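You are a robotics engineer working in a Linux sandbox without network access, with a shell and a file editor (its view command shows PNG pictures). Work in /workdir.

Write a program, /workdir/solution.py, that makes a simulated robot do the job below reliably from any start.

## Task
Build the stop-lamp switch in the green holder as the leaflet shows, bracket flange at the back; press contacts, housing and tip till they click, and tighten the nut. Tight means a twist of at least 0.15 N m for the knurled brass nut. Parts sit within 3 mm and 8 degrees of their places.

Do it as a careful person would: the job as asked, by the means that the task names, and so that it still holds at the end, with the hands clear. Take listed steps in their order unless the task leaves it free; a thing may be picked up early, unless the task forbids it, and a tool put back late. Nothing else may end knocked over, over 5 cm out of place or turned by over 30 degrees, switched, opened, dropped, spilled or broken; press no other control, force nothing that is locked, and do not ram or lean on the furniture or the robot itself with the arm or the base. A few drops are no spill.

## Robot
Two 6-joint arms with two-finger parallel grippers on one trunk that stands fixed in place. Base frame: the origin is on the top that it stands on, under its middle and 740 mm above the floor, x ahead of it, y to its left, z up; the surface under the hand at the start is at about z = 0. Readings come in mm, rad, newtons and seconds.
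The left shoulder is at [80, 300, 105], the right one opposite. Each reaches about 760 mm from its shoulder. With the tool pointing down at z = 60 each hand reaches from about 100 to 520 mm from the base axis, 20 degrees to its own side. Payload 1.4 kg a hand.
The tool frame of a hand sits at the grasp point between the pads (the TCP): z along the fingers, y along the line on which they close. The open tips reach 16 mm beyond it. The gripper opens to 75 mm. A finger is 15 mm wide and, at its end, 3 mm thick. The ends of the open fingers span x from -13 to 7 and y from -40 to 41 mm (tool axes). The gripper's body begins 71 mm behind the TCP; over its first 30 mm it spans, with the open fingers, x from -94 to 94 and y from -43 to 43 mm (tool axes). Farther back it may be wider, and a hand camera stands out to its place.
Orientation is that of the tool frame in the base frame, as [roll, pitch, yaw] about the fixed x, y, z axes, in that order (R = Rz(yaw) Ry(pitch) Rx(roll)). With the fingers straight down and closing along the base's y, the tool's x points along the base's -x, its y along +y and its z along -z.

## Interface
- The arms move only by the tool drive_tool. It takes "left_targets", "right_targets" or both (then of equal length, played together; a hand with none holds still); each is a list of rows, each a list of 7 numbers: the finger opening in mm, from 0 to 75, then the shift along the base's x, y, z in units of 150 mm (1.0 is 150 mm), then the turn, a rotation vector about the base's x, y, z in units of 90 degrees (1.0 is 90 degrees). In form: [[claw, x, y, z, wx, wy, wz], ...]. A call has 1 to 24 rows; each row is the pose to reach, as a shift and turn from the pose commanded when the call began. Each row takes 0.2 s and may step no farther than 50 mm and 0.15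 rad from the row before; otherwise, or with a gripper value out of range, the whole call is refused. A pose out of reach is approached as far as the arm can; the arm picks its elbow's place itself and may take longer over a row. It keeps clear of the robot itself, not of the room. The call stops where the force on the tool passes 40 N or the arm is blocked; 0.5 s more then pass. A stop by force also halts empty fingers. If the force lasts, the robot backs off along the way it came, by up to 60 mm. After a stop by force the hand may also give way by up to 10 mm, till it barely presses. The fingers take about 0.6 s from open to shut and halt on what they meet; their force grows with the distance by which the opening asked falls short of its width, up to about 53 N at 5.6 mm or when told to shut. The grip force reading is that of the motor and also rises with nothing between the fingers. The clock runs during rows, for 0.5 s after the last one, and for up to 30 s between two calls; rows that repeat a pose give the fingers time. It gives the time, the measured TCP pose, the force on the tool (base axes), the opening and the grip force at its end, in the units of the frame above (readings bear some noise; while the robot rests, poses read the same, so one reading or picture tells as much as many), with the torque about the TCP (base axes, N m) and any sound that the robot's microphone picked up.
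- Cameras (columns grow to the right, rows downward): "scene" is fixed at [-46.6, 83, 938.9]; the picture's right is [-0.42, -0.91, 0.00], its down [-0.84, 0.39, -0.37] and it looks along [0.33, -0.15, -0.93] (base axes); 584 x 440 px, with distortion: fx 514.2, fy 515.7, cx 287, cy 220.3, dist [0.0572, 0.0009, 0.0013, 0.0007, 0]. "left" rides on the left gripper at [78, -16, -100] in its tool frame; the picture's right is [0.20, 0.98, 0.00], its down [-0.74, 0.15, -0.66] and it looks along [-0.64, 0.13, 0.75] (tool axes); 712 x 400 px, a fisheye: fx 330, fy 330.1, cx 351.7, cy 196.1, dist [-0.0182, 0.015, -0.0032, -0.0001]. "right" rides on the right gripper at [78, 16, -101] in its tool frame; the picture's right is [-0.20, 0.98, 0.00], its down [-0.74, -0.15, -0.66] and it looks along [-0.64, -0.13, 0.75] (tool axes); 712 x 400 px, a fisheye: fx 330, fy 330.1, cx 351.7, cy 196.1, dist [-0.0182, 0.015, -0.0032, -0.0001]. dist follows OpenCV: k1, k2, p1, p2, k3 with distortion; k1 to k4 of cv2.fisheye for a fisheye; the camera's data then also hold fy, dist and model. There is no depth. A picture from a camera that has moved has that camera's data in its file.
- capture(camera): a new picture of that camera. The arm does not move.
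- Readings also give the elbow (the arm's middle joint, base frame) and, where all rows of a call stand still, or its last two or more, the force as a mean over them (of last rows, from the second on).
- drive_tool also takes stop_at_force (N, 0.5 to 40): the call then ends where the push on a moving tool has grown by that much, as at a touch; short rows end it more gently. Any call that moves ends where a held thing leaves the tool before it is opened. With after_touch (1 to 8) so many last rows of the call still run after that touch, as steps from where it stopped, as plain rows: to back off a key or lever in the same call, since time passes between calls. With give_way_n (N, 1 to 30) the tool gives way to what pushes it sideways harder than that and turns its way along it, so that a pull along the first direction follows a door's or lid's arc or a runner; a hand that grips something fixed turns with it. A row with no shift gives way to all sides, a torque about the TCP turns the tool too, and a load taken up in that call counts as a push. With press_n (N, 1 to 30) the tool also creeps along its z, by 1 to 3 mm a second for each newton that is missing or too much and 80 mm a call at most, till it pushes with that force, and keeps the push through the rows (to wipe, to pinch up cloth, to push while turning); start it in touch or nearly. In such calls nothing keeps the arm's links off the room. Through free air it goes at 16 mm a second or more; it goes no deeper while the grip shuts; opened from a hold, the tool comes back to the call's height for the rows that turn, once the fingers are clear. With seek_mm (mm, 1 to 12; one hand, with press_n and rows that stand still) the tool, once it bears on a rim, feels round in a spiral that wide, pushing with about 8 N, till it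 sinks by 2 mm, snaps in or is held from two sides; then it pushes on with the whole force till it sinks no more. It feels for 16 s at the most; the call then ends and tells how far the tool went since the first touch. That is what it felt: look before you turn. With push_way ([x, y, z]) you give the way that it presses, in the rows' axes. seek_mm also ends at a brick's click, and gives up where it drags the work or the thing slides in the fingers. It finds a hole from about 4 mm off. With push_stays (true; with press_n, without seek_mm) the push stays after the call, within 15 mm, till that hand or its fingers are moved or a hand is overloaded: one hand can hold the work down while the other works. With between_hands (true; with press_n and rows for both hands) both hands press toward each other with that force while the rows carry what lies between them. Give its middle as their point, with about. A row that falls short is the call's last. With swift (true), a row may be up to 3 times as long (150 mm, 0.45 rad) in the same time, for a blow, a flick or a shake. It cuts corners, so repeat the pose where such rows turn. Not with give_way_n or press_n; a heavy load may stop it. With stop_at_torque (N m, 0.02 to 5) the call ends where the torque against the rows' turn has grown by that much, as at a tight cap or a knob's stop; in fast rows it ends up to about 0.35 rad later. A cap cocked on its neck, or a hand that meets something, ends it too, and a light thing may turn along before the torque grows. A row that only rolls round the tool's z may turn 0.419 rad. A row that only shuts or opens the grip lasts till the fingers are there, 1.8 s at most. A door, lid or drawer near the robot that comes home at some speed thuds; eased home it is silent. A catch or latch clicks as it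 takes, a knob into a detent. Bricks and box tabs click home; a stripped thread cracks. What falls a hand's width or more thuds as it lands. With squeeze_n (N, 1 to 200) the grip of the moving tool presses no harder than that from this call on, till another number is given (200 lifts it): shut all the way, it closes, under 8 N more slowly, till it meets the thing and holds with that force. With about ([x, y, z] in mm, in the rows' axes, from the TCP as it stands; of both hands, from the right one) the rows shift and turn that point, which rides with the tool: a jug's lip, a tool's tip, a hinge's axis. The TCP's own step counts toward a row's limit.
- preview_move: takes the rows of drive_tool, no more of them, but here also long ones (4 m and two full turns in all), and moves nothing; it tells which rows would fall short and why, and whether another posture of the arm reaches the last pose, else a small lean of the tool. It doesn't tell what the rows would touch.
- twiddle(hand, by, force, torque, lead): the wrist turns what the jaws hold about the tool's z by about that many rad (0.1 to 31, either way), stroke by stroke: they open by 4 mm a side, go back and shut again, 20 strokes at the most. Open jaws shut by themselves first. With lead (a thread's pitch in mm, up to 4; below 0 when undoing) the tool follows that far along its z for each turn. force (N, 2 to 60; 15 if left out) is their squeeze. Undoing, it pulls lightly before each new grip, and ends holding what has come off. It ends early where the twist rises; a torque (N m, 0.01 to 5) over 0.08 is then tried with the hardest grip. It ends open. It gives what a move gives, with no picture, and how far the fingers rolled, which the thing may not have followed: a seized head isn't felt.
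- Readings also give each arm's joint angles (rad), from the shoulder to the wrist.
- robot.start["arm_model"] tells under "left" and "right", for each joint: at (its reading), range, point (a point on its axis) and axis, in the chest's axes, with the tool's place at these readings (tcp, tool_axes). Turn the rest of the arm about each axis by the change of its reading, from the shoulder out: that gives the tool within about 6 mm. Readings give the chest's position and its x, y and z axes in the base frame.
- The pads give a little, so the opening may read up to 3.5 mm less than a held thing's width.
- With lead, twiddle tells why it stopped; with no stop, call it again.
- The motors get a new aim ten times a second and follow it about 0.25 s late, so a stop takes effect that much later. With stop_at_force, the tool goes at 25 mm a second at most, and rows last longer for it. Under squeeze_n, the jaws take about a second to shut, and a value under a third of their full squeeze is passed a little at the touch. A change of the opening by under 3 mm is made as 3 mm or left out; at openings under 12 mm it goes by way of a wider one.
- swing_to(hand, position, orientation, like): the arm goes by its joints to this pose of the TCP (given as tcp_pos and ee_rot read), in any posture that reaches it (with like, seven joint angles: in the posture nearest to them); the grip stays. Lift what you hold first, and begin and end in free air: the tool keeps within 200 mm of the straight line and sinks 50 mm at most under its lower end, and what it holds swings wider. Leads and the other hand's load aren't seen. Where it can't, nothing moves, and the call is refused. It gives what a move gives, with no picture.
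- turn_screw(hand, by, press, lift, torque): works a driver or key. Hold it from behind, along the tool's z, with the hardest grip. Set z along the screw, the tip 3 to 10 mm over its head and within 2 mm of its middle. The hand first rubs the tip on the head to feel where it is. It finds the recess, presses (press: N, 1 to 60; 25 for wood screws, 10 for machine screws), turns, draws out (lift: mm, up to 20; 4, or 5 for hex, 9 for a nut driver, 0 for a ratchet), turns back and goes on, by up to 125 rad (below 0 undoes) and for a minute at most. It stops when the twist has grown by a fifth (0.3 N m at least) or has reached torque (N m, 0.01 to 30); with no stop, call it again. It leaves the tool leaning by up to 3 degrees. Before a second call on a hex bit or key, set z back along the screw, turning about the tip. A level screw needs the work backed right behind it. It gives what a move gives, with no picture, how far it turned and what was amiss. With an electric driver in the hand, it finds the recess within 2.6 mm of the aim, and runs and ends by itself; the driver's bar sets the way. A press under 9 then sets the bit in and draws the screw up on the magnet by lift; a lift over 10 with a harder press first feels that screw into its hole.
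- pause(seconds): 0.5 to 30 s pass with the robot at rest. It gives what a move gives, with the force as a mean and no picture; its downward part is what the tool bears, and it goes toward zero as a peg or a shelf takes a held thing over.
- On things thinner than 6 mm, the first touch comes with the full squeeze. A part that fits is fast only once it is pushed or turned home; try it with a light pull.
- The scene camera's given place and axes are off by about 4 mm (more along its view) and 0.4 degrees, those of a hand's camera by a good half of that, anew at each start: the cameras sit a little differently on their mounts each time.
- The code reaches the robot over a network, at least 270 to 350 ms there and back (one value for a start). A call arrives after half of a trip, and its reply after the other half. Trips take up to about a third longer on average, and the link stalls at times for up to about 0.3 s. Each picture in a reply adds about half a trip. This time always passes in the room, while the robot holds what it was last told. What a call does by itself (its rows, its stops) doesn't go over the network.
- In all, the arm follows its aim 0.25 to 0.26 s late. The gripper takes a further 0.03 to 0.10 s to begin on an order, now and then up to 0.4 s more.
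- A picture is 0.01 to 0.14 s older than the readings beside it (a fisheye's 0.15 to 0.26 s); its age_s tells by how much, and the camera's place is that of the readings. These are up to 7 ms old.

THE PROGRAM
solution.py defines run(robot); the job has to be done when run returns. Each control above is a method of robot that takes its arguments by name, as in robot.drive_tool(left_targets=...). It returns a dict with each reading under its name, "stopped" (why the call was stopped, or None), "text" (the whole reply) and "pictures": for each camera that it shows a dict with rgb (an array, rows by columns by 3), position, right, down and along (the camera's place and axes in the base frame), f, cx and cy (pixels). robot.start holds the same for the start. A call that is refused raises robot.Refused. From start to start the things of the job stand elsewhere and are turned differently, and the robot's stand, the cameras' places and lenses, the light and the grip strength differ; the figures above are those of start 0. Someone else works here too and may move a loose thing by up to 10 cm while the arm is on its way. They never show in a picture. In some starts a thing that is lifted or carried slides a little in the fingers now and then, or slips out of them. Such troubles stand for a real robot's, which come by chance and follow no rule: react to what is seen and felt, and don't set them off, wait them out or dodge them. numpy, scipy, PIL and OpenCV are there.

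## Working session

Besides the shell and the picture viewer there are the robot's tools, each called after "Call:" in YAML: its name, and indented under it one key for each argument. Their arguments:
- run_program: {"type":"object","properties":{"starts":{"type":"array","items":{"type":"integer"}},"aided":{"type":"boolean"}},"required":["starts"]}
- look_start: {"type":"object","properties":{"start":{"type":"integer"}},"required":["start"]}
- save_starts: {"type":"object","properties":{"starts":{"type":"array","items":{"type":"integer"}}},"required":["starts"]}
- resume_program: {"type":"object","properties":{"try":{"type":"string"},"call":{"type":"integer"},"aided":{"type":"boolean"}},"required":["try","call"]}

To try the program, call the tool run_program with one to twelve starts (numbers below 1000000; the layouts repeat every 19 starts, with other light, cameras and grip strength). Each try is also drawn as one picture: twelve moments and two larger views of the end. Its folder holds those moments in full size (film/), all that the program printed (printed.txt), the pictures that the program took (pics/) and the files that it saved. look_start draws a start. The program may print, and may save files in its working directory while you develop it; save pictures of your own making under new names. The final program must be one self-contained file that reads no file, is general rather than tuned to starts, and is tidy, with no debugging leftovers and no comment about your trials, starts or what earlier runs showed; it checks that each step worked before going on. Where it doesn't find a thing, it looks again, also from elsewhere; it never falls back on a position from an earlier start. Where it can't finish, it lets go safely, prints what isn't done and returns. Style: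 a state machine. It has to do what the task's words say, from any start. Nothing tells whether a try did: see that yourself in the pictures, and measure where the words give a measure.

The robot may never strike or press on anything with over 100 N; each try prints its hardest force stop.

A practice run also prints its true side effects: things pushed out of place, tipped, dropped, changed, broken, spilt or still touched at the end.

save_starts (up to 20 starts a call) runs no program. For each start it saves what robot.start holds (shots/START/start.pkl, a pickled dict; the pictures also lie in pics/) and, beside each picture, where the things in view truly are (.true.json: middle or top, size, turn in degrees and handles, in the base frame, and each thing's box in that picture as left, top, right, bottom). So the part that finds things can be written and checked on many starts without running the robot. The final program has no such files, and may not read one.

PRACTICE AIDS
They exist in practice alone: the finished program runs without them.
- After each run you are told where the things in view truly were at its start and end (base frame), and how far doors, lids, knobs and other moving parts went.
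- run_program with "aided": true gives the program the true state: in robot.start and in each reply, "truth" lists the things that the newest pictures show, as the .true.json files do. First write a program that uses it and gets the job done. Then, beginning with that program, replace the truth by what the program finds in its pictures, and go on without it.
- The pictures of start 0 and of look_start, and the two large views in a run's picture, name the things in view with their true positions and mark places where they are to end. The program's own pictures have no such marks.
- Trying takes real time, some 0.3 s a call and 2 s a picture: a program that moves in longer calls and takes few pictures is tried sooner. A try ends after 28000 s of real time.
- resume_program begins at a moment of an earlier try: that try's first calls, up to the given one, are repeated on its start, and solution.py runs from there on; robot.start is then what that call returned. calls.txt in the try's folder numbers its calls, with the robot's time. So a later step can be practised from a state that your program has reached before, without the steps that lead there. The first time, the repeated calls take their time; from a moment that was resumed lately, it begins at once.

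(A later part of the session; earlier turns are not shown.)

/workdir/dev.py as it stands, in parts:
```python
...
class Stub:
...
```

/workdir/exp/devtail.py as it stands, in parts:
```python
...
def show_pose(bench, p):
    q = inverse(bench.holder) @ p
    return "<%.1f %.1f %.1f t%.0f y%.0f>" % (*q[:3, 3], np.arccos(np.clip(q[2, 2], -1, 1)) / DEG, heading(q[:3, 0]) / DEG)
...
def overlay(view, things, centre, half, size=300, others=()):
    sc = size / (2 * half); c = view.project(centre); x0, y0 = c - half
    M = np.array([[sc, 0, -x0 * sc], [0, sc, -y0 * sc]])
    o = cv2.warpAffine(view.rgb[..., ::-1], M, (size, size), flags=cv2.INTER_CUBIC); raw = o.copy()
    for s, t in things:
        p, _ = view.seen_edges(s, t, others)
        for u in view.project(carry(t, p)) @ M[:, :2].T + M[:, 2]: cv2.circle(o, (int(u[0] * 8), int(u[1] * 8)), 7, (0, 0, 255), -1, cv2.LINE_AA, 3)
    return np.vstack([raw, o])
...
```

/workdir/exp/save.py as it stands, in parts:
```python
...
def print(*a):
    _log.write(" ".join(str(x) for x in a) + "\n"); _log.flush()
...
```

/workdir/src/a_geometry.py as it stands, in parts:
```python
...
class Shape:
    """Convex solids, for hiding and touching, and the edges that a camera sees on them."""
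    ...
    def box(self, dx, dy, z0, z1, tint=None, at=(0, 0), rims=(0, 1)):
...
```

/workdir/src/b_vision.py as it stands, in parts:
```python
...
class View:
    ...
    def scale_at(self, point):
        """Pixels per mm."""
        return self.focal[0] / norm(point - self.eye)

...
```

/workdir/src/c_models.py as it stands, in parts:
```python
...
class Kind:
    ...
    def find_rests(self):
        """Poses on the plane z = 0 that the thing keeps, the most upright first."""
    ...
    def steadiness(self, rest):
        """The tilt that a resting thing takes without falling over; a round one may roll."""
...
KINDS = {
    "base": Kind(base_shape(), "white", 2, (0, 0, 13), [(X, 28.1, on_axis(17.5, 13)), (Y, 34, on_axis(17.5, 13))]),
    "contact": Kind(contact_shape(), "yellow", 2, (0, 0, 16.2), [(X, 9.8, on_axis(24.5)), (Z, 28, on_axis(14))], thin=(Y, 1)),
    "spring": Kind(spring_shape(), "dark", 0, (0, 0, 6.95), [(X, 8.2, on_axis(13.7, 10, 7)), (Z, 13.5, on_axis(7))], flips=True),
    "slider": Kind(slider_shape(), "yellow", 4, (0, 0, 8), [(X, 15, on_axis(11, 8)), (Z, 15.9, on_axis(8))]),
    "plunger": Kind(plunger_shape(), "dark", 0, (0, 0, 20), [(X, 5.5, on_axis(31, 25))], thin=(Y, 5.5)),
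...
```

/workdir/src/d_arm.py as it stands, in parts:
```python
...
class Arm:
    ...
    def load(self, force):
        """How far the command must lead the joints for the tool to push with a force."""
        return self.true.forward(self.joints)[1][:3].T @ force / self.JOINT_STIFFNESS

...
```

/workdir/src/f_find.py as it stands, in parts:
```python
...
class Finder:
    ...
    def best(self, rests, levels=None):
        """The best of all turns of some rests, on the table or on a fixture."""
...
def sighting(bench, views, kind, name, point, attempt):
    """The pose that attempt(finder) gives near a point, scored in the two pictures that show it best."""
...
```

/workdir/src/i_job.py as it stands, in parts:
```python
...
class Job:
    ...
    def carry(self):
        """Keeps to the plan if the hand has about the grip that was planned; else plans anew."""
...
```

View /workdir/v/a.png

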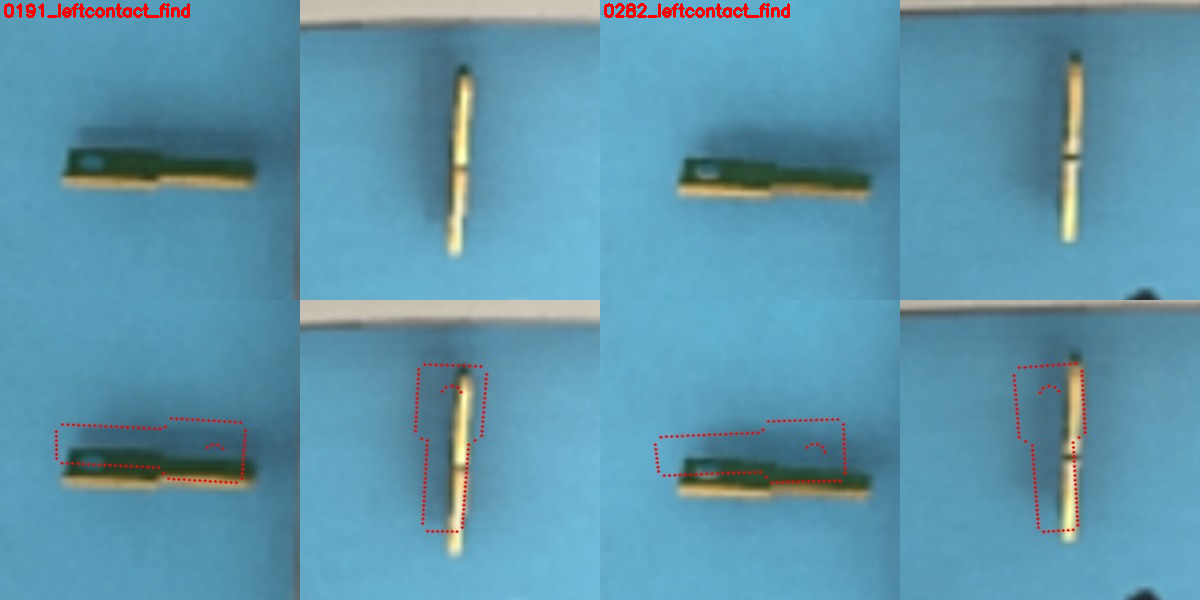

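```bash
cd /workdir; sed -n '/^class Shape/,$p' src/a_geometry.py; sed -n '/^class Search/,$p' src/b_vision.py
```

```text
class Shape:
    """Convex solids, for hiding and touching, and the edges that a camera sees on them."""

    FACETS = 16

    def __init__(self, spacing=1.2):
        self.spacing = spacing
        self.points = np.zeros((0, 3))
        self.tangents = np.zeros((0, 3))
        self.solids = []
        self.corners = []
        self.tints = []
        self.cones, self.sheets = [], []
        self.skins = {}
        self.low, self.high = np.full(3, np.inf), np.full(3, -np.inf)

    def line(self, a, b):
        a, b = np.asarray(a, float), np.asarray(b, float)
        count = max(1, int(norm(b - a) / self.spacing - 0.37))
        shares = (np.arange(count) + 1) / (count + 1)
        self.points = np.vstack([self.points, a + shares[:, None] * (b - a)])
        self.tangents = np.vstack([self.tangents, np.tile(unit(b - a), (count, 1))])
        return self

    def path(self, corners):
        for a, b in zip(corners, corners[1:]):
            self.line(a, b)
        return self

    def rim(self, dx, dy, z, at=(0, 0)):
        corners = [(at[0] + i * dx / 2, at[1] + j * dy / 2, z)
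                   for i, j in ((1, 1), (-1, 1), (-1, -1), (1, -1), (1, 1))]
        return self.path(corners)

    def ring(self, diameter, z, at=(0, 0)):
        count = max(12, int(np.pi * diameter / self.spacing + 0.37))
        angles = np.arange(count) * 2 * np.pi / count
        out = np.c_[np.cos(angles), np.sin(angles), np.zeros(count)]
        self.points = np.vstack([self.points, out * diameter / 2 + [at[0], at[1], z]])
        self.tangents = np.vstack([self.tangents, np.cross(Z, out)])
        return self

    def solid(self, corners, tint=None):
        corners = np.asarray(corners, float)
        self.solids.append(np.unique(ConvexHull(corners).equations.round(6), axis=0))
        self.corners.append(corners)
        self.tints.append(tint)
        self.low, self.high = np.minimum(self.low, corners.min(axis=0)), np.maximum(self.high, corners.max(axis=0))
        return self

    def box(self, dx, dy, z0, z1, tint=None, at=(0, 0), rims=(0, 1)):
        feet = [(at[0] + i * dx / 2, at[1] + j * dy / 2) for i in (-1, 1) for j in (-1, 1)]
        for index in rims:
            self.rim(dx, dy, (z0, z1)[index], at)
        if z1 - z0 > 2.5:
            for x, y in feet:
                self.line((x, y, z0), (x, y, z1))
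        return self.solid([(x, y, z) for x, y in feet for z in (z0, z1)], tint)

    def cone(self, d0, d1, z0, z1, tint=None, at=(0, 0), rims=(0, 1)):
        for index in rims:
            self.ring((d0, d1)[index], (z0, z1)[index], at)
        if z1 - z0 > 2.5:
            self.cones.append((np.array(at, float), d0 / 2, d1 / 2, z0, z1))
        angles = np.arange(self.FACETS) * 2 * np.pi / self.FACETS
        return self.solid([(at[0] + d / 2 * np.cos(a), at[1] + d / 2 * np.sin(a), z)
                           for d, z in ((d0, z0), (d1, z1)) for a in angles], tint)

    def sheet(self, corners, thickness):
        """The rim of a thin plate in the plane y = 0, with the plate on the right of the way."""
        self.sheets.append((Shape(self.spacing).path([(x, 0, z) for x, z in corners]), thickness))
        return self

    def edges(self, eye):
        """Edge points and tangents, with the outlines that thin and round solids show to this eye."""
        points, tangents = [self.points], [self.tangents]
        for rim, thickness in self.sheets:
            facing = (np.cross(rim.tangents, Y) * (eye - rim.points)).sum(axis=1)
            points.append(rim.points - np.outer(np.sign(facing * eye[1]), Y) * thickness / 2)
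            tangents.append(rim.tangents)
        for at, r0, r1, z0, z1 in self.cones:
            way = eye[:2] - at
            reach = (r0 + (r1 - r0) * (eye[2] - z0) / (z1 - z0)) / (norm(way) + 1e-9)
            count = max(2, int((z1 - z0) / self.spacing - 0.37))
            shares = (np.arange(count)[:, None] + 1) / (count + 1)
            for side in (-1, 1):
                angle = heading(way) + side * np.arccos(np.clip(reach, -1, 1))
                out = np.array([np.cos(angle), np.sin(angle)])
                a, b = np.r_[at + r0 * out, z0], np.r_[at + r1 * out, z1]
                points.append(a + shares * (b - a))
                tangents.append(np.tile(unit(b - a), (count, 1)))
        return np.vstack(points), np.vstack(tangents)

    def first_hits(self, starts, end, grow):
        """For each segment to a common end, the share of the way at which it enters (inf: never)."""
        result = np.full(len(starts), np.inf)
        columns = np.vstack([np.transpose(starts), np.ones(len(starts))])
        for planes in self.solids:
            height = planes @ columns
            climb = (planes @ np.r_[end, 1])[:, None] - height
            share = (grow - height) / np.where(np.abs(climb) < 1e-9, 1e-9, climb)
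            enter = np.where(climb <= -1e-9, share, 0).max(axis=0).clip(0)
            leave = np.where(climb > -1e-9, share, 1).min(axis=0).clip(None, 1)
            result = np.minimum(result, np.where(enter < leave, enter, np.inf))
        return result

    def hides(self, points, eye, grow=-0.08):
        return np.isfinite(self.first_hits(points, eye, grow))

    def skin(self, spacing):
        """Points all over the solids' surfaces, about that far apart."""
        if spacing not in self.skins:
            points = []
            for corners in self.corners:
                for a, b, c in corners[ConvexHull(corners).simplices]:
                    count = int(2 * max(norm(b - a), norm(c - a), norm(c - b)) / spacing) + 1
                    i, j = np.tril_indices(count + 1)
                    points.append(a + (np.outer(i - j, b - a) + np.outer(j, c - a)) / count)
            points = np.vstack(self.corners + points)
            _, first = np.unique(np.floor(points / spacing), axis=0, return_index=True)
            self.skins[spacing] = np.unique(np.vstack(self.corners + [points[first]]), axis=0)
        return self.skins[spacing]

    def coloured(self, tint):
        """For each solid of a colour, the points of the skin that lie on it."""
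        skin = self.skin(norm(self.high - self.low) / 16)
        columns = np.vstack([skin.T, np.ones(len(skin))])
        return [skin[(planes @ columns).max(axis=0) < 0.01]
                for planes, own in zip(self.solids, self.tints) if own == tint]

    def distance(self, points):
        """A lower bound of each point's distance from the shape, negative inside it."""
        columns = np.vstack([np.transpose(points), np.ones(len(points))])
        return np.min([(planes @ columns).max(axis=0) for planes in self.solids], axis=0)
class Search:
    """Slides a shape's edges and colours over the part of a picture around one pixel."""

    BINS = 12

    def __init__(self, view, pixel, radius, span):
        self.view, self.radius = view, int(radius)
        self.half = self.radius + int(span)
        self.corner = np.round(pixel).astype(int) - self.half
        patch = self.cut(smoothed(view), cv2.BORDER_REPLICATE)
        gx = cv2.Sobel(patch, cv2.CV_32F, 1, 0) / 8
        gy = cv2.Sobel(patch, cv2.CV_32F, 0, 1) / 8
        xx, xy, yy = (gx * gx).sum(axis=2), (gx * gy).sum(axis=2), (gy * gy).sum(axis=2)
        self.maps = []
        for angle in np.arange(self.BINS) * np.pi / self.BINS:
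            c, s = np.cos(angle), np.sin(angle)
            across = np.sqrt(np.abs(c * c * xx + 2 * c * s * xy + s * s * yy))
            along = np.sqrt(np.abs(s * s * xx - 2 * c * s * xy + c * c * yy))
            strength = np.maximum(across - 1.5 * along - 1, 0).astype(np.float32)
            self.maps.append(cv2.GaussianBlur(strength / (strength + 6), (0, 0), 0.9))

    def cut(self, image, border=cv2.BORDER_CONSTANT):
        move = np.float32([[1, 0, -self.corner[0]], [0, 1, -self.corner[1]]])
        return cv2.warpAffine(image, move, (2 * self.half + 1,) * 2, flags=cv2.INTER_NEAREST,
                              borderMode=border)

    def total(self, maps, pixels, weights):
        """The weighted mean of the maps under the pixels, for every shift of them."""
        size = 2 * self.radius + 1
        result = np.zeros((size, size), np.float32)
        cells = np.round(pixels - self.corner).astype(int) - self.radius
        for image, (u, v), weight in zip(maps, cells, weights):
            if 0 <= min(u, v) and max(u, v) + size <= len(image):
                result += np.float32(weight) * image[v:v + size, u:u + size]
        return result / max(np.sum(weights), 1e-6)

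    def edge_scores(self, shape, place, most=160):
        eye = carry(inverse(place), self.view.eye)
        points, tangents = shape.edges(eye)
        seen = np.flatnonzero(~shape.hides(points, eye))
        seen = seen[::1 + len(seen) // most]
        pixels, normals, length = self.view.outline(place, points[seen], tangents[seen])
        bins = np.round(np.arctan2(normals[:, 1], normals[:, 0]) / np.pi * self.BINS).astype(int)
        return self.total([self.maps[b % self.BINS] for b in bins], pixels, length)

    def fill_scores(self, shape, place, tint, colour, open_view):
        """How well a colour fills a shape's outline and ends there, where the view is open."""
        size = 2 * (self.half - self.radius) + 1
        inside = self.view.mask([(shape, place)], self.corner + self.radius, size, tint)
        whole = self.view.mask([(shape, place)], self.corner + self.radius, size)
        width = 2 * int(2 + 0.12 * np.sqrt(whole.sum())) + 1
        around = cv2.dilate(whole, np.ones((width, width), np.uint8)) - whole
        hit, area, spill = (cv2.matchTemplate(image, np.float32(kernel), cv2.TM_CCORR) for image, kernel
                            in ((colour, inside), (open_view, inside), (colour, around)))
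        return hit / (0.8 * area + 0.2 * inside.sum() + 1.5 * spill + 1)

    def peak(self, scores):
        row, column = np.unravel_index(scores.argmax(), scores.shape)
        return float(scores[row, column]), np.array([column, row]) - self.radius


class Probe:
    """Scores many small changes of a thing's pose against one picture at once."""

    def __init__(self, view, kind, place, others, reach):
        self.view, self.origin = view, place[:3, 3]
        search = Search(view, view.project(self.origin), reach * view.scale_at(self.origin),
                        span_in(view, kind.shape, place))
        points, tangents = view.seen_edges(kind.shape, place, others)
        points, tangents = points[::1 + len(points) // 110], tangents[::1 + len(points) // 110]
        _, normals, length = view.outline(place, points, tangents)
        layers = np.round(np.arctan2(normals[:, 1], normals[:, 0]) / np.pi * Search.BINS).astype(int) % Search.BINS
        inner = np.vstack([0.8 * skin + 0.2 * skin.mean(axis=0) for skin in kind.shape.coloured(kind.tint)])
        inner = inner[view.shows(view.project(carry(place, inner))) & ~view.hidden(carry(place, inner), others, 2)]
        inner = inner[::1 + len(inner) // 50]
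        self.levers = np.vstack([points, inner]) @ place[:3, :3].T
        self.layers = np.r_[layers, np.full(len(inner), Search.BINS)]
        self.weights = np.r_[length / (length.sum() + 8), np.full(len(inner), 0.4 / (len(inner) + 8))]
        self.corner, self.count = search.corner, len(points)
        self.sharp = np.array(search.maps + [search.cut(view.tint(kind.tint))])
        self.soft = np.array([cv2.GaussianBlur(image, (0, 0), 1.5) for image in self.sharp])

    def scores(self, steps, soft=False):
        moved = self.levers @ Rotation.from_rotvec(-steps[:, 3:]).as_matrix() + steps[:, None, :3] + self.origin
        cells = (self.view.project(moved) - self.corner).round().astype(int).clip(0, self.sharp.shape[1] - 1)
        return (self.soft if soft else self.sharp)[self.layers, cells[..., 1], cells[..., 0]] @ self.weights


def hunt(views, kind, prior, firmness, others=()):
    """The fit of a thing that may be well off its prior pose: many poses are drawn, the best refined."""
    spread, random = np.linalg.cholesky(np.linalg.inv(firmness)), np.random.default_rng(1)
    probes = [Probe(view, kind, prior, others, 3 * np.abs(spread[:3]).max() + 3) for view in views]
    draws = np.vstack([np.zeros(6), 1.2 * random.normal(size=(2400, 6))])
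    for width in (0.5, 0.25, 0.12, 0):
        scores = sum(probe.scores(draws @ spread.T, width > 0.2) for probe in probes)
        best = draws[np.argsort(0.004 * np.square(draws).sum(axis=1) - scores)[:24]]
        draws = np.vstack([best, np.repeat(best, 40, axis=0) + width * random.normal(size=(960, 6))])
    fits = [fit_thing(views, kind.shape, start, firmness, others, NARROW, prior)
            for start in (prior, nudged(prior, spread @ best[0]))]
    fit = max(fits, key=lambda f: f.agreement - 0.004 * gap(f.pose, prior) @ firmness @ gap(f.pose, prior))
    fit.colour = colour_share(views, kind, fit.pose, others)
    return fit


def colour_share(views, kind, place, others):
    """How much of what the pictures show of a thing at a pose has the thing's colour."""
    inner = carry(place, np.vstack([0.8 * skin + 0.2 * skin.mean(axis=0) for skin in kind.shape.coloured(kind.tint)]))
    values = []
    for view in views:
        pixels = view.project(inner)
        pixels = pixels[view.shows(pixels) & ~view.hidden(inner, others)].round().astype(int)
        values += list(view.tints[kind.tint][pixels[:, 1], pixels[:, 0]] / 255)
    return float(np.mean(values)) if values else 0.0


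def span_in(view, shape, place):
    """How far, in pixels, a shape reaches from its origin's pixel."""
    pixels = view.project(carry(place, np.vstack(shape.corners)))
    return min(np.abs(pixels - view.project(place[:3, 3])).max() * 1.25 + 6, 260)


def aim_camera(view, shape, place, radius, rolls):
    """Turns a view's camera till a shape of known pose lies on its picture."""
    start, target = view.pose, place[:3, 3]
    pixel = view.project(target)
    search = Search(view, pixel, radius, span_in(view, shape, place))
    best = (-1, start)
    for roll in rolls:
        view.pose = nudged(start, np.r_[0, 0, 0, unit(target - view.eye) * roll])
        score, shift = search.peak(search.edge_scores(shape, place))
        swing = turn_onto(view.ray(pixel + shift), target - view.eye)
        best = max(best, (score, pose(view.eye, swing @ view.pose[:3, :3])), key=lambda b: b[0])
    view.pose = best[1]
```

```bash
cd /workdir; sed -n '1,/^class Search/p' src/b_vision.py
```

```text
# ---------------------------------------------------------------------------- pictures

def band(values, low, high, soft):
    return (np.minimum(values - low, high - values) / soft + 0.5).clip(0, 1)


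def tint_maps(rgb):
    """For each colour of the bench, how surely each pixel has it."""
    logs = np.log(rgb + 4)
    red, blue = logs[..., 0] - logs[..., 1], logs[..., 2] - logs[..., 1]
    table = band(red, -0.9, -0.36, 0.08) * band(blue, 0.06, 0.34, 0.06) * band(logs[..., 1], 3.5, 9, 0.3)
    level = np.median(logs[..., 1][table > 0.5]) if (table > 0.5).any() else 4.9
    bright = logs.max(axis=2) - level
    plain = band(red, -0.33, 0.25, 0.1) * band(blue, -0.28, 0.28, 0.1)
    maps = {"table": table,
            "green": band(red, -2, -0.2, 0.1) * band(blue, -2, -0.08, 0.1),
            "blue": band(blue, 0.42, 9, 0.1) * band(bright, -1.5, 9, 0.3),
            "yellow": band(red, -0.14, 0.55, 0.1) * band(blue, -9, -0.2, 0.1) * band(bright, -1.7, 9, 0.3),
            "red": band(red, 0.55, 9, 0.15),
            "white": plain * band(bright, -0.45, 9, 0.3),
            "grey": plain * band(bright, -1.1, 9, 0.3),
            "dark": np.maximum(band(red, -0.7, 0.3, 0.1) * band(blue, -0.25, 0.4, 0.1), bright < -1.6)
            * band(bright, -9, -0.75, 0.5)}
    return {name: np.uint8(255 * image) for name, image in maps.items()}


@functools.lru_cache(maxsize=4)
def smoothed(view):
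    return cv2.GaussianBlur(view.rgb.astype(np.float32), (0, 0), 0.6)


class View:
    """One picture with its lens, its camera's pose and the things that may hide others."""

    def __init__(self, picture):
        self.rgb = np.ascontiguousarray(picture["rgb"])
        self.focal = np.array([picture["f"], picture.get("fy", picture["f"])])
        self.middle = np.array([picture["cx"], picture["cy"]])
        self.dist = np.asarray(picture.get("dist", np.zeros(5)), float)
        self.fisheye = picture.get("model") == "fisheye"
        axes = np.array([picture[key] for key in ("right", "down", "along")], float).T
        self.pose = pose(picture["position"], Rotation.from_matrix(axes).as_matrix())
        dark = (smoothed(self).max(axis=2) < 14).astype(np.uint8)
        rows, columns = np.indices(dark.shape)
        outer = np.hypot(columns - self.middle[0], rows - self.middle[1]) > 0.95 * self.focal[0]
        self.blind = cv2.dilate(dark * outer, np.ones((9, 9), np.uint8))
        self.hand, self.other_hands = [], []
        self.arm, self.joints, self.registered = None, None, False
        self.tints = tint_maps(smoothed(self))

    def tint(self, name):
        return self.tints[name] / np.float32(255)

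    @property
    def eye(self):
        return self.pose[:3, 3]

    def project(self, points):
        local = (np.asarray(points, float) - self.eye) @ self.pose[:3, :3]
        x, y, z = local[..., 0], local[..., 1], local[..., 2]
        k = self.dist
        if self.fisheye:
            radius = np.hypot(x, y) + 1e-9
            angle = np.arctan2(radius, z).clip(None, 1.6)
            s = angle * angle
            gain = angle * (1 + s * (k[0] + s * (k[1] + s * (k[2] + s * k[3])))) / radius
            a, b = gain * x, gain * y
        else:
            x, y = x / np.maximum(z, 1), y / np.maximum(z, 1)
            s = x * x + y * y
            gain = 1 + s * (k[0] + s * (k[1] + s * k[4]))
            a = x * gain + 2 * k[2] * x * y + k[3] * (s + 2 * x * x)
            b = y * gain + k[2] * (s + 2 * y * y) + 2 * k[3] * x * y
        return np.stack([a, b], axis=-1) * self.focal + self.middle

    def ray(self, pixel):
        lens = np.array([[self.focal[0], 0, self.middle[0]], [0, self.focal[1], self.middle[1]],
                         [0, 0, 1]])
        pixels = np.asarray(pixel, float).reshape(-1, 1, 2)
        undo = cv2.fisheye.undistortPoints if self.fisheye else cv2.undistortPoints
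        flat = undo(pixels, lens, self.dist).reshape(-1, 2)
        rays = unit(np.c_[flat, np.ones(len(flat))]) @ self.pose[:3, :3].T
        return rays.reshape(np.shape(pixel)[:-1] + (3,))

    def at_height(self, pixel, height):
        ray = self.ray(pixel)
        return self.eye + ray * ((height - self.eye[2]) / ray[..., 2:])

    def at_depth(self, pixel, point):
        return self.eye + self.ray(pixel) * norm(point - self.eye)

    def shows(self, pixels, margin=4):
        rows, columns = self.blind.shape
        inside = ((pixels > margin) & (pixels < [columns - 1 - margin, rows - 1 - margin])).all(-1)
        cells = np.where(inside[..., None], pixels, 0).round().astype(int)
        return inside & (self.blind[cells[..., 1], cells[..., 0]] == 0)

    def hidden(self, points, others, grow=0.8):
        """Which points the hands or the other things cover."""
        result = np.zeros(len(points), bool)
        for shape, place in self.hands() + list(others):
            back = inverse(place)
            result |= shape.hides(carry(back, points), carry(back, self.eye), grow)
        return result

    def mask(self, things, corner=(0, 0), size=None, tint=None):
        """The pixels that things cover, or only their solids of one colour."""
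        image = np.zeros(self.blind.shape if size is None else (size, size), np.uint8)
        for shape, place in things:
            for corners, own in zip(shape.corners, shape.tints):
                world = carry(place, corners)
                world = world[(world - self.eye) @ self.pose[:3, 2] > 0.15 * np.linalg.norm(world - self.eye, axis=1)]
                if len(world) > 2 and tint in (None, own):
                    hull = cv2.convexHull(np.int32((self.project(world) - corner) * 8))
                    cv2.fillConvexPoly(image, hull, 1, shift=3)
        return image

    def hands(self):
        return [(shape, self.pose @ place) for shape, place in self.hand] + self.other_hands

    def scale_at(self, point):
        """Pixels per mm."""
        return self.focal[0] / norm(point - self.eye)

    def seen_edges(self, shape, place, others=()):
        """Edge points and tangents of a shape, in its own frame, that this picture shows."""
        eye = carry(inverse(place), self.eye)
        points, tangents = shape.edges(eye)
        keep = ~shape.hides(points, eye) & self.shows(self.project(carry(place, points)))
        points, tangents = points[keep], tangents[keep]
        keep = ~self.hidden(carry(place, points), others)
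        return points[keep], tangents[keep]

    def outline(self, place, points, tangents):
        """Pixels of edge points, the edges' normals there and how little they are shortened."""
        world = carry(place, points)
        pixels = self.project(world)
        along = (self.project(world + 0.1 * tangents @ place[:3, :3].T) - pixels) * 10
        full = self.focal[0] / np.linalg.norm(world - self.eye, axis=1)
        length = np.linalg.norm(along, axis=1) / full
        along = unit(along)
        return pixels, np.c_[-along[:, 1], along[:, 0]], length.clip(0, 1)

    def find_edges(self, pixels, normals, reach):
        """For each pixel, the offset along its normal to the likeliest edge, and its contrast."""
        steps = np.arange(-np.ceil(reach) - 1.5, np.ceil(reach) + 1.6, 0.5)
        line = pixels[:, None] + steps[:, None] * normals[:, None]
        side = np.c_[normals[:, 1], -normals[:, 0]][:, None]
        profile = sum(sample(smoothed(self), line + offset * side) for offset in (-1, 0, 1)) / 3
        slope = np.linalg.norm(profile[:, 2:] - profile[:, :-2], axis=2)
        before, here, after = slope[:, :-2], slope[:, 1:-1], slope[:, 2:]
        places = steps[2:-2]
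        merit = np.sqrt(here) * ((here >= before) & (here > after))
        merit = merit * np.exp(-0.5 * np.square(places / (0.75 * reach)))
        rows, best = np.arange(len(pixels)), merit.argmax(axis=1)
        a, b, c = before[rows, best], here[rows, best], after[rows, best]
        offsets = places[best] + (0.25 * (c - a) / np.maximum(2 * b - a - c, 1e-6)).clip(-.3, .3)
        return offsets, b * (merit[rows, best] > 0)


def sample(image, pixels):
    pixels = np.asarray(pixels, np.float32)
    return cv2.remap(image, pixels[..., 0], pixels[..., 1], cv2.INTER_CUBIC,
                     borderMode=cv2.BORDER_REPLICATE)


def lonely(pixels, normals):
    """Weights that fall for edge points with another, parallel edge right beside them."""
    weights = np.ones(len(pixels))
    a, b = cKDTree(pixels).query_pairs(3.2, output_type="ndarray").T
    across = np.abs(((pixels[a] - pixels[b]) * normals[a]).sum(axis=1))
    close = (np.abs((normals[a] * normals[b]).sum(axis=1)) > 0.9) & (across > 0.5) & (across < 2.4)
    weights[a[close]] = weights[b[close]] = 0.2
    return weights


def edge_terms(view, place, points, tangents, reach):
    """Misfit (px) of each edge point, its weight, and its slope against a move of the point."""
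    pixels, normals, length = view.outline(place, points, tangents)
    offsets, contrast = view.find_edges(pixels, normals, reach)
    world = carry(place, points)
    slopes = np.stack([((view.project(world + 0.05 * axis) - pixels) * normals).sum(axis=1) * 20
                       for axis in (X, Y, Z)], axis=1)
    clear = ((contrast - 3) / 9).clip(0, 1)
    weights = clear * length * lonely(pixels, normals) / (1 + np.square(offsets / (0.3 * reach))) ** 2
    return world, offsets, weights, slopes, clear


class Fit:
    """The outcome of a fit: the pose, what the edges alone tell of it and how well they agree."""

    def __init__(self, place, information, agreement, count):
        self.pose, self.information = place, information
        self.agreement, self.count = agreement, count


EDGE_NOISE = 0.9
WIDE, NARROW = (7, 5, 4, 3, 2.2, 1.6, 1.6), (3, 2.2, 1.6, 1.6)


def solve_pose(start, prior, firmness, gather, reaches):
    """Gauss-Newton steps on the edge terms that gather(pose, reach, afresh) yields."""
    place, information, agreement, count = start, np.zeros((6, 6)), 0.0, 0
    for index, reach in enumerate(reaches):
        terms = gather(place, reach, index % 2 == 0)
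        if not terms:
            break
        world, offsets, weights, slopes, clear = (np.concatenate(t) for t in zip(*terms))
        rows = np.c_[slopes, np.cross(world - place[:3, 3], slopes)]
        scale = 1 / (EDGE_NOISE * max(1, reach / 2)) ** 2
        information = scale * (rows.T * weights) @ rows
        pull = scale * (rows.T * weights) @ offsets - firmness @ gap(place, prior)
        place = nudged(place, np.linalg.solve(information + firmness, pull))
        agreement, count = float(np.mean(clear * (np.abs(offsets) < 0.8))), len(offsets)
    return Fit(place, information, agreement, count)


def fit_thing(views, shape, start, firmness, others=(), reaches=WIDE, prior=None):
    """The pose of a shape in pictures whose cameras' poses are known."""
    seen = []

    def gather(place, reach, afresh):
        if afresh:
            seen[:] = [(view, view.seen_edges(shape, place, others)) for view in views]
        return [edge_terms(view, place, *edges, reach) for view, edges in seen if len(edges[0]) > 3]

    return solve_pose(start, start if prior is None else prior, firmness, gather, reaches)


def fit_camera(view, things, firmness, others=(), reaches=WIDE, prior=None):
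    """Moves a view's camera to where the things of known pose fit its picture."""
    seen = []

    def gather(place, reach, afresh):
        view.pose = place
        if afresh:
            seen[:] = [(at, view.seen_edges(shape, at, [t for t in things if t[1] is not at]
                                            + list(others))) for shape, at in things]
        terms = [edge_terms(view, at, *edges, reach) for at, edges in seen if len(edges[0]) > 3]
        return [(world, offsets, weights, -slopes, clear)
                for world, offsets, weights, slopes, clear in terms]

    fit = solve_pose(view.pose, view.pose if prior is None else prior, firmness, gather, reaches)
    view.pose = fit.pose
    return fit


class Search:
```

```bash
cd /workdir; cat > t4.py <<'E'
from dev import *
def mk(p):
    t,w1,w2,sh,L=p
    side=[(w1/2,L),(w1/2,sh),(w2/2,sh),(w2/2,0)]
    s=Shape(0.8).box(w1,t,sh,L,"yellow").box(w2,t,0,sh,"yellow",rims=(0,))
    return s
obs=[]
job=load('runs/028_start45/ck/0181_leftcontact_find.pkl',Stub())['job'];b=job.bench
K=KINDS['contact']
print([(r[2,:3].round(2),round(K.steadiness(r),2)) for r in K.find_rests()])
ims=[]
for f in ('0191','0282','0361'):
    d=load('runs/028_start45/snap/%s_leftcontact_find.pkl'%f);V=d['views'];pl=d['part'][1]
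    pt=carry(pl,K.centre)
    sc,place=sighting(b,V,K,'left contact',pt,lambda fi:fi.best(K.find_rests()))
    print(f,round(sc,2),show_pose(b,place),place[2,:3].round(2))
    obs.append((V,place,[]))
    ims+=[overlay(v,[(K.shape,place)],pt,22*v.scale_at(pt)) for v in V]
cv2.imwrite('v/a.png',np.hstack(ims))
E
python3 t4.py
```

```text
[(array([0., 0., 1.]), np.float64(0.03)), (array([0.99, 0.  , 0.11]), np.float64(0.1)), (array([0., 1., 0.]), np.float64(9.74)), (array([ 0.,  0., -1.]), np.float64(0.04))]
0191 0.53 <2.7 135.3 3.0 t83 y-1> [ 0.99 -0.    0.11]
0282 0.67 <-26.6 137.2 3.0 t83 y173> [0.99 0.   0.11]
0361 0.02 <-30.2 183.3 3.0 t83 y89> [ 0.99 -0.    0.11]
```

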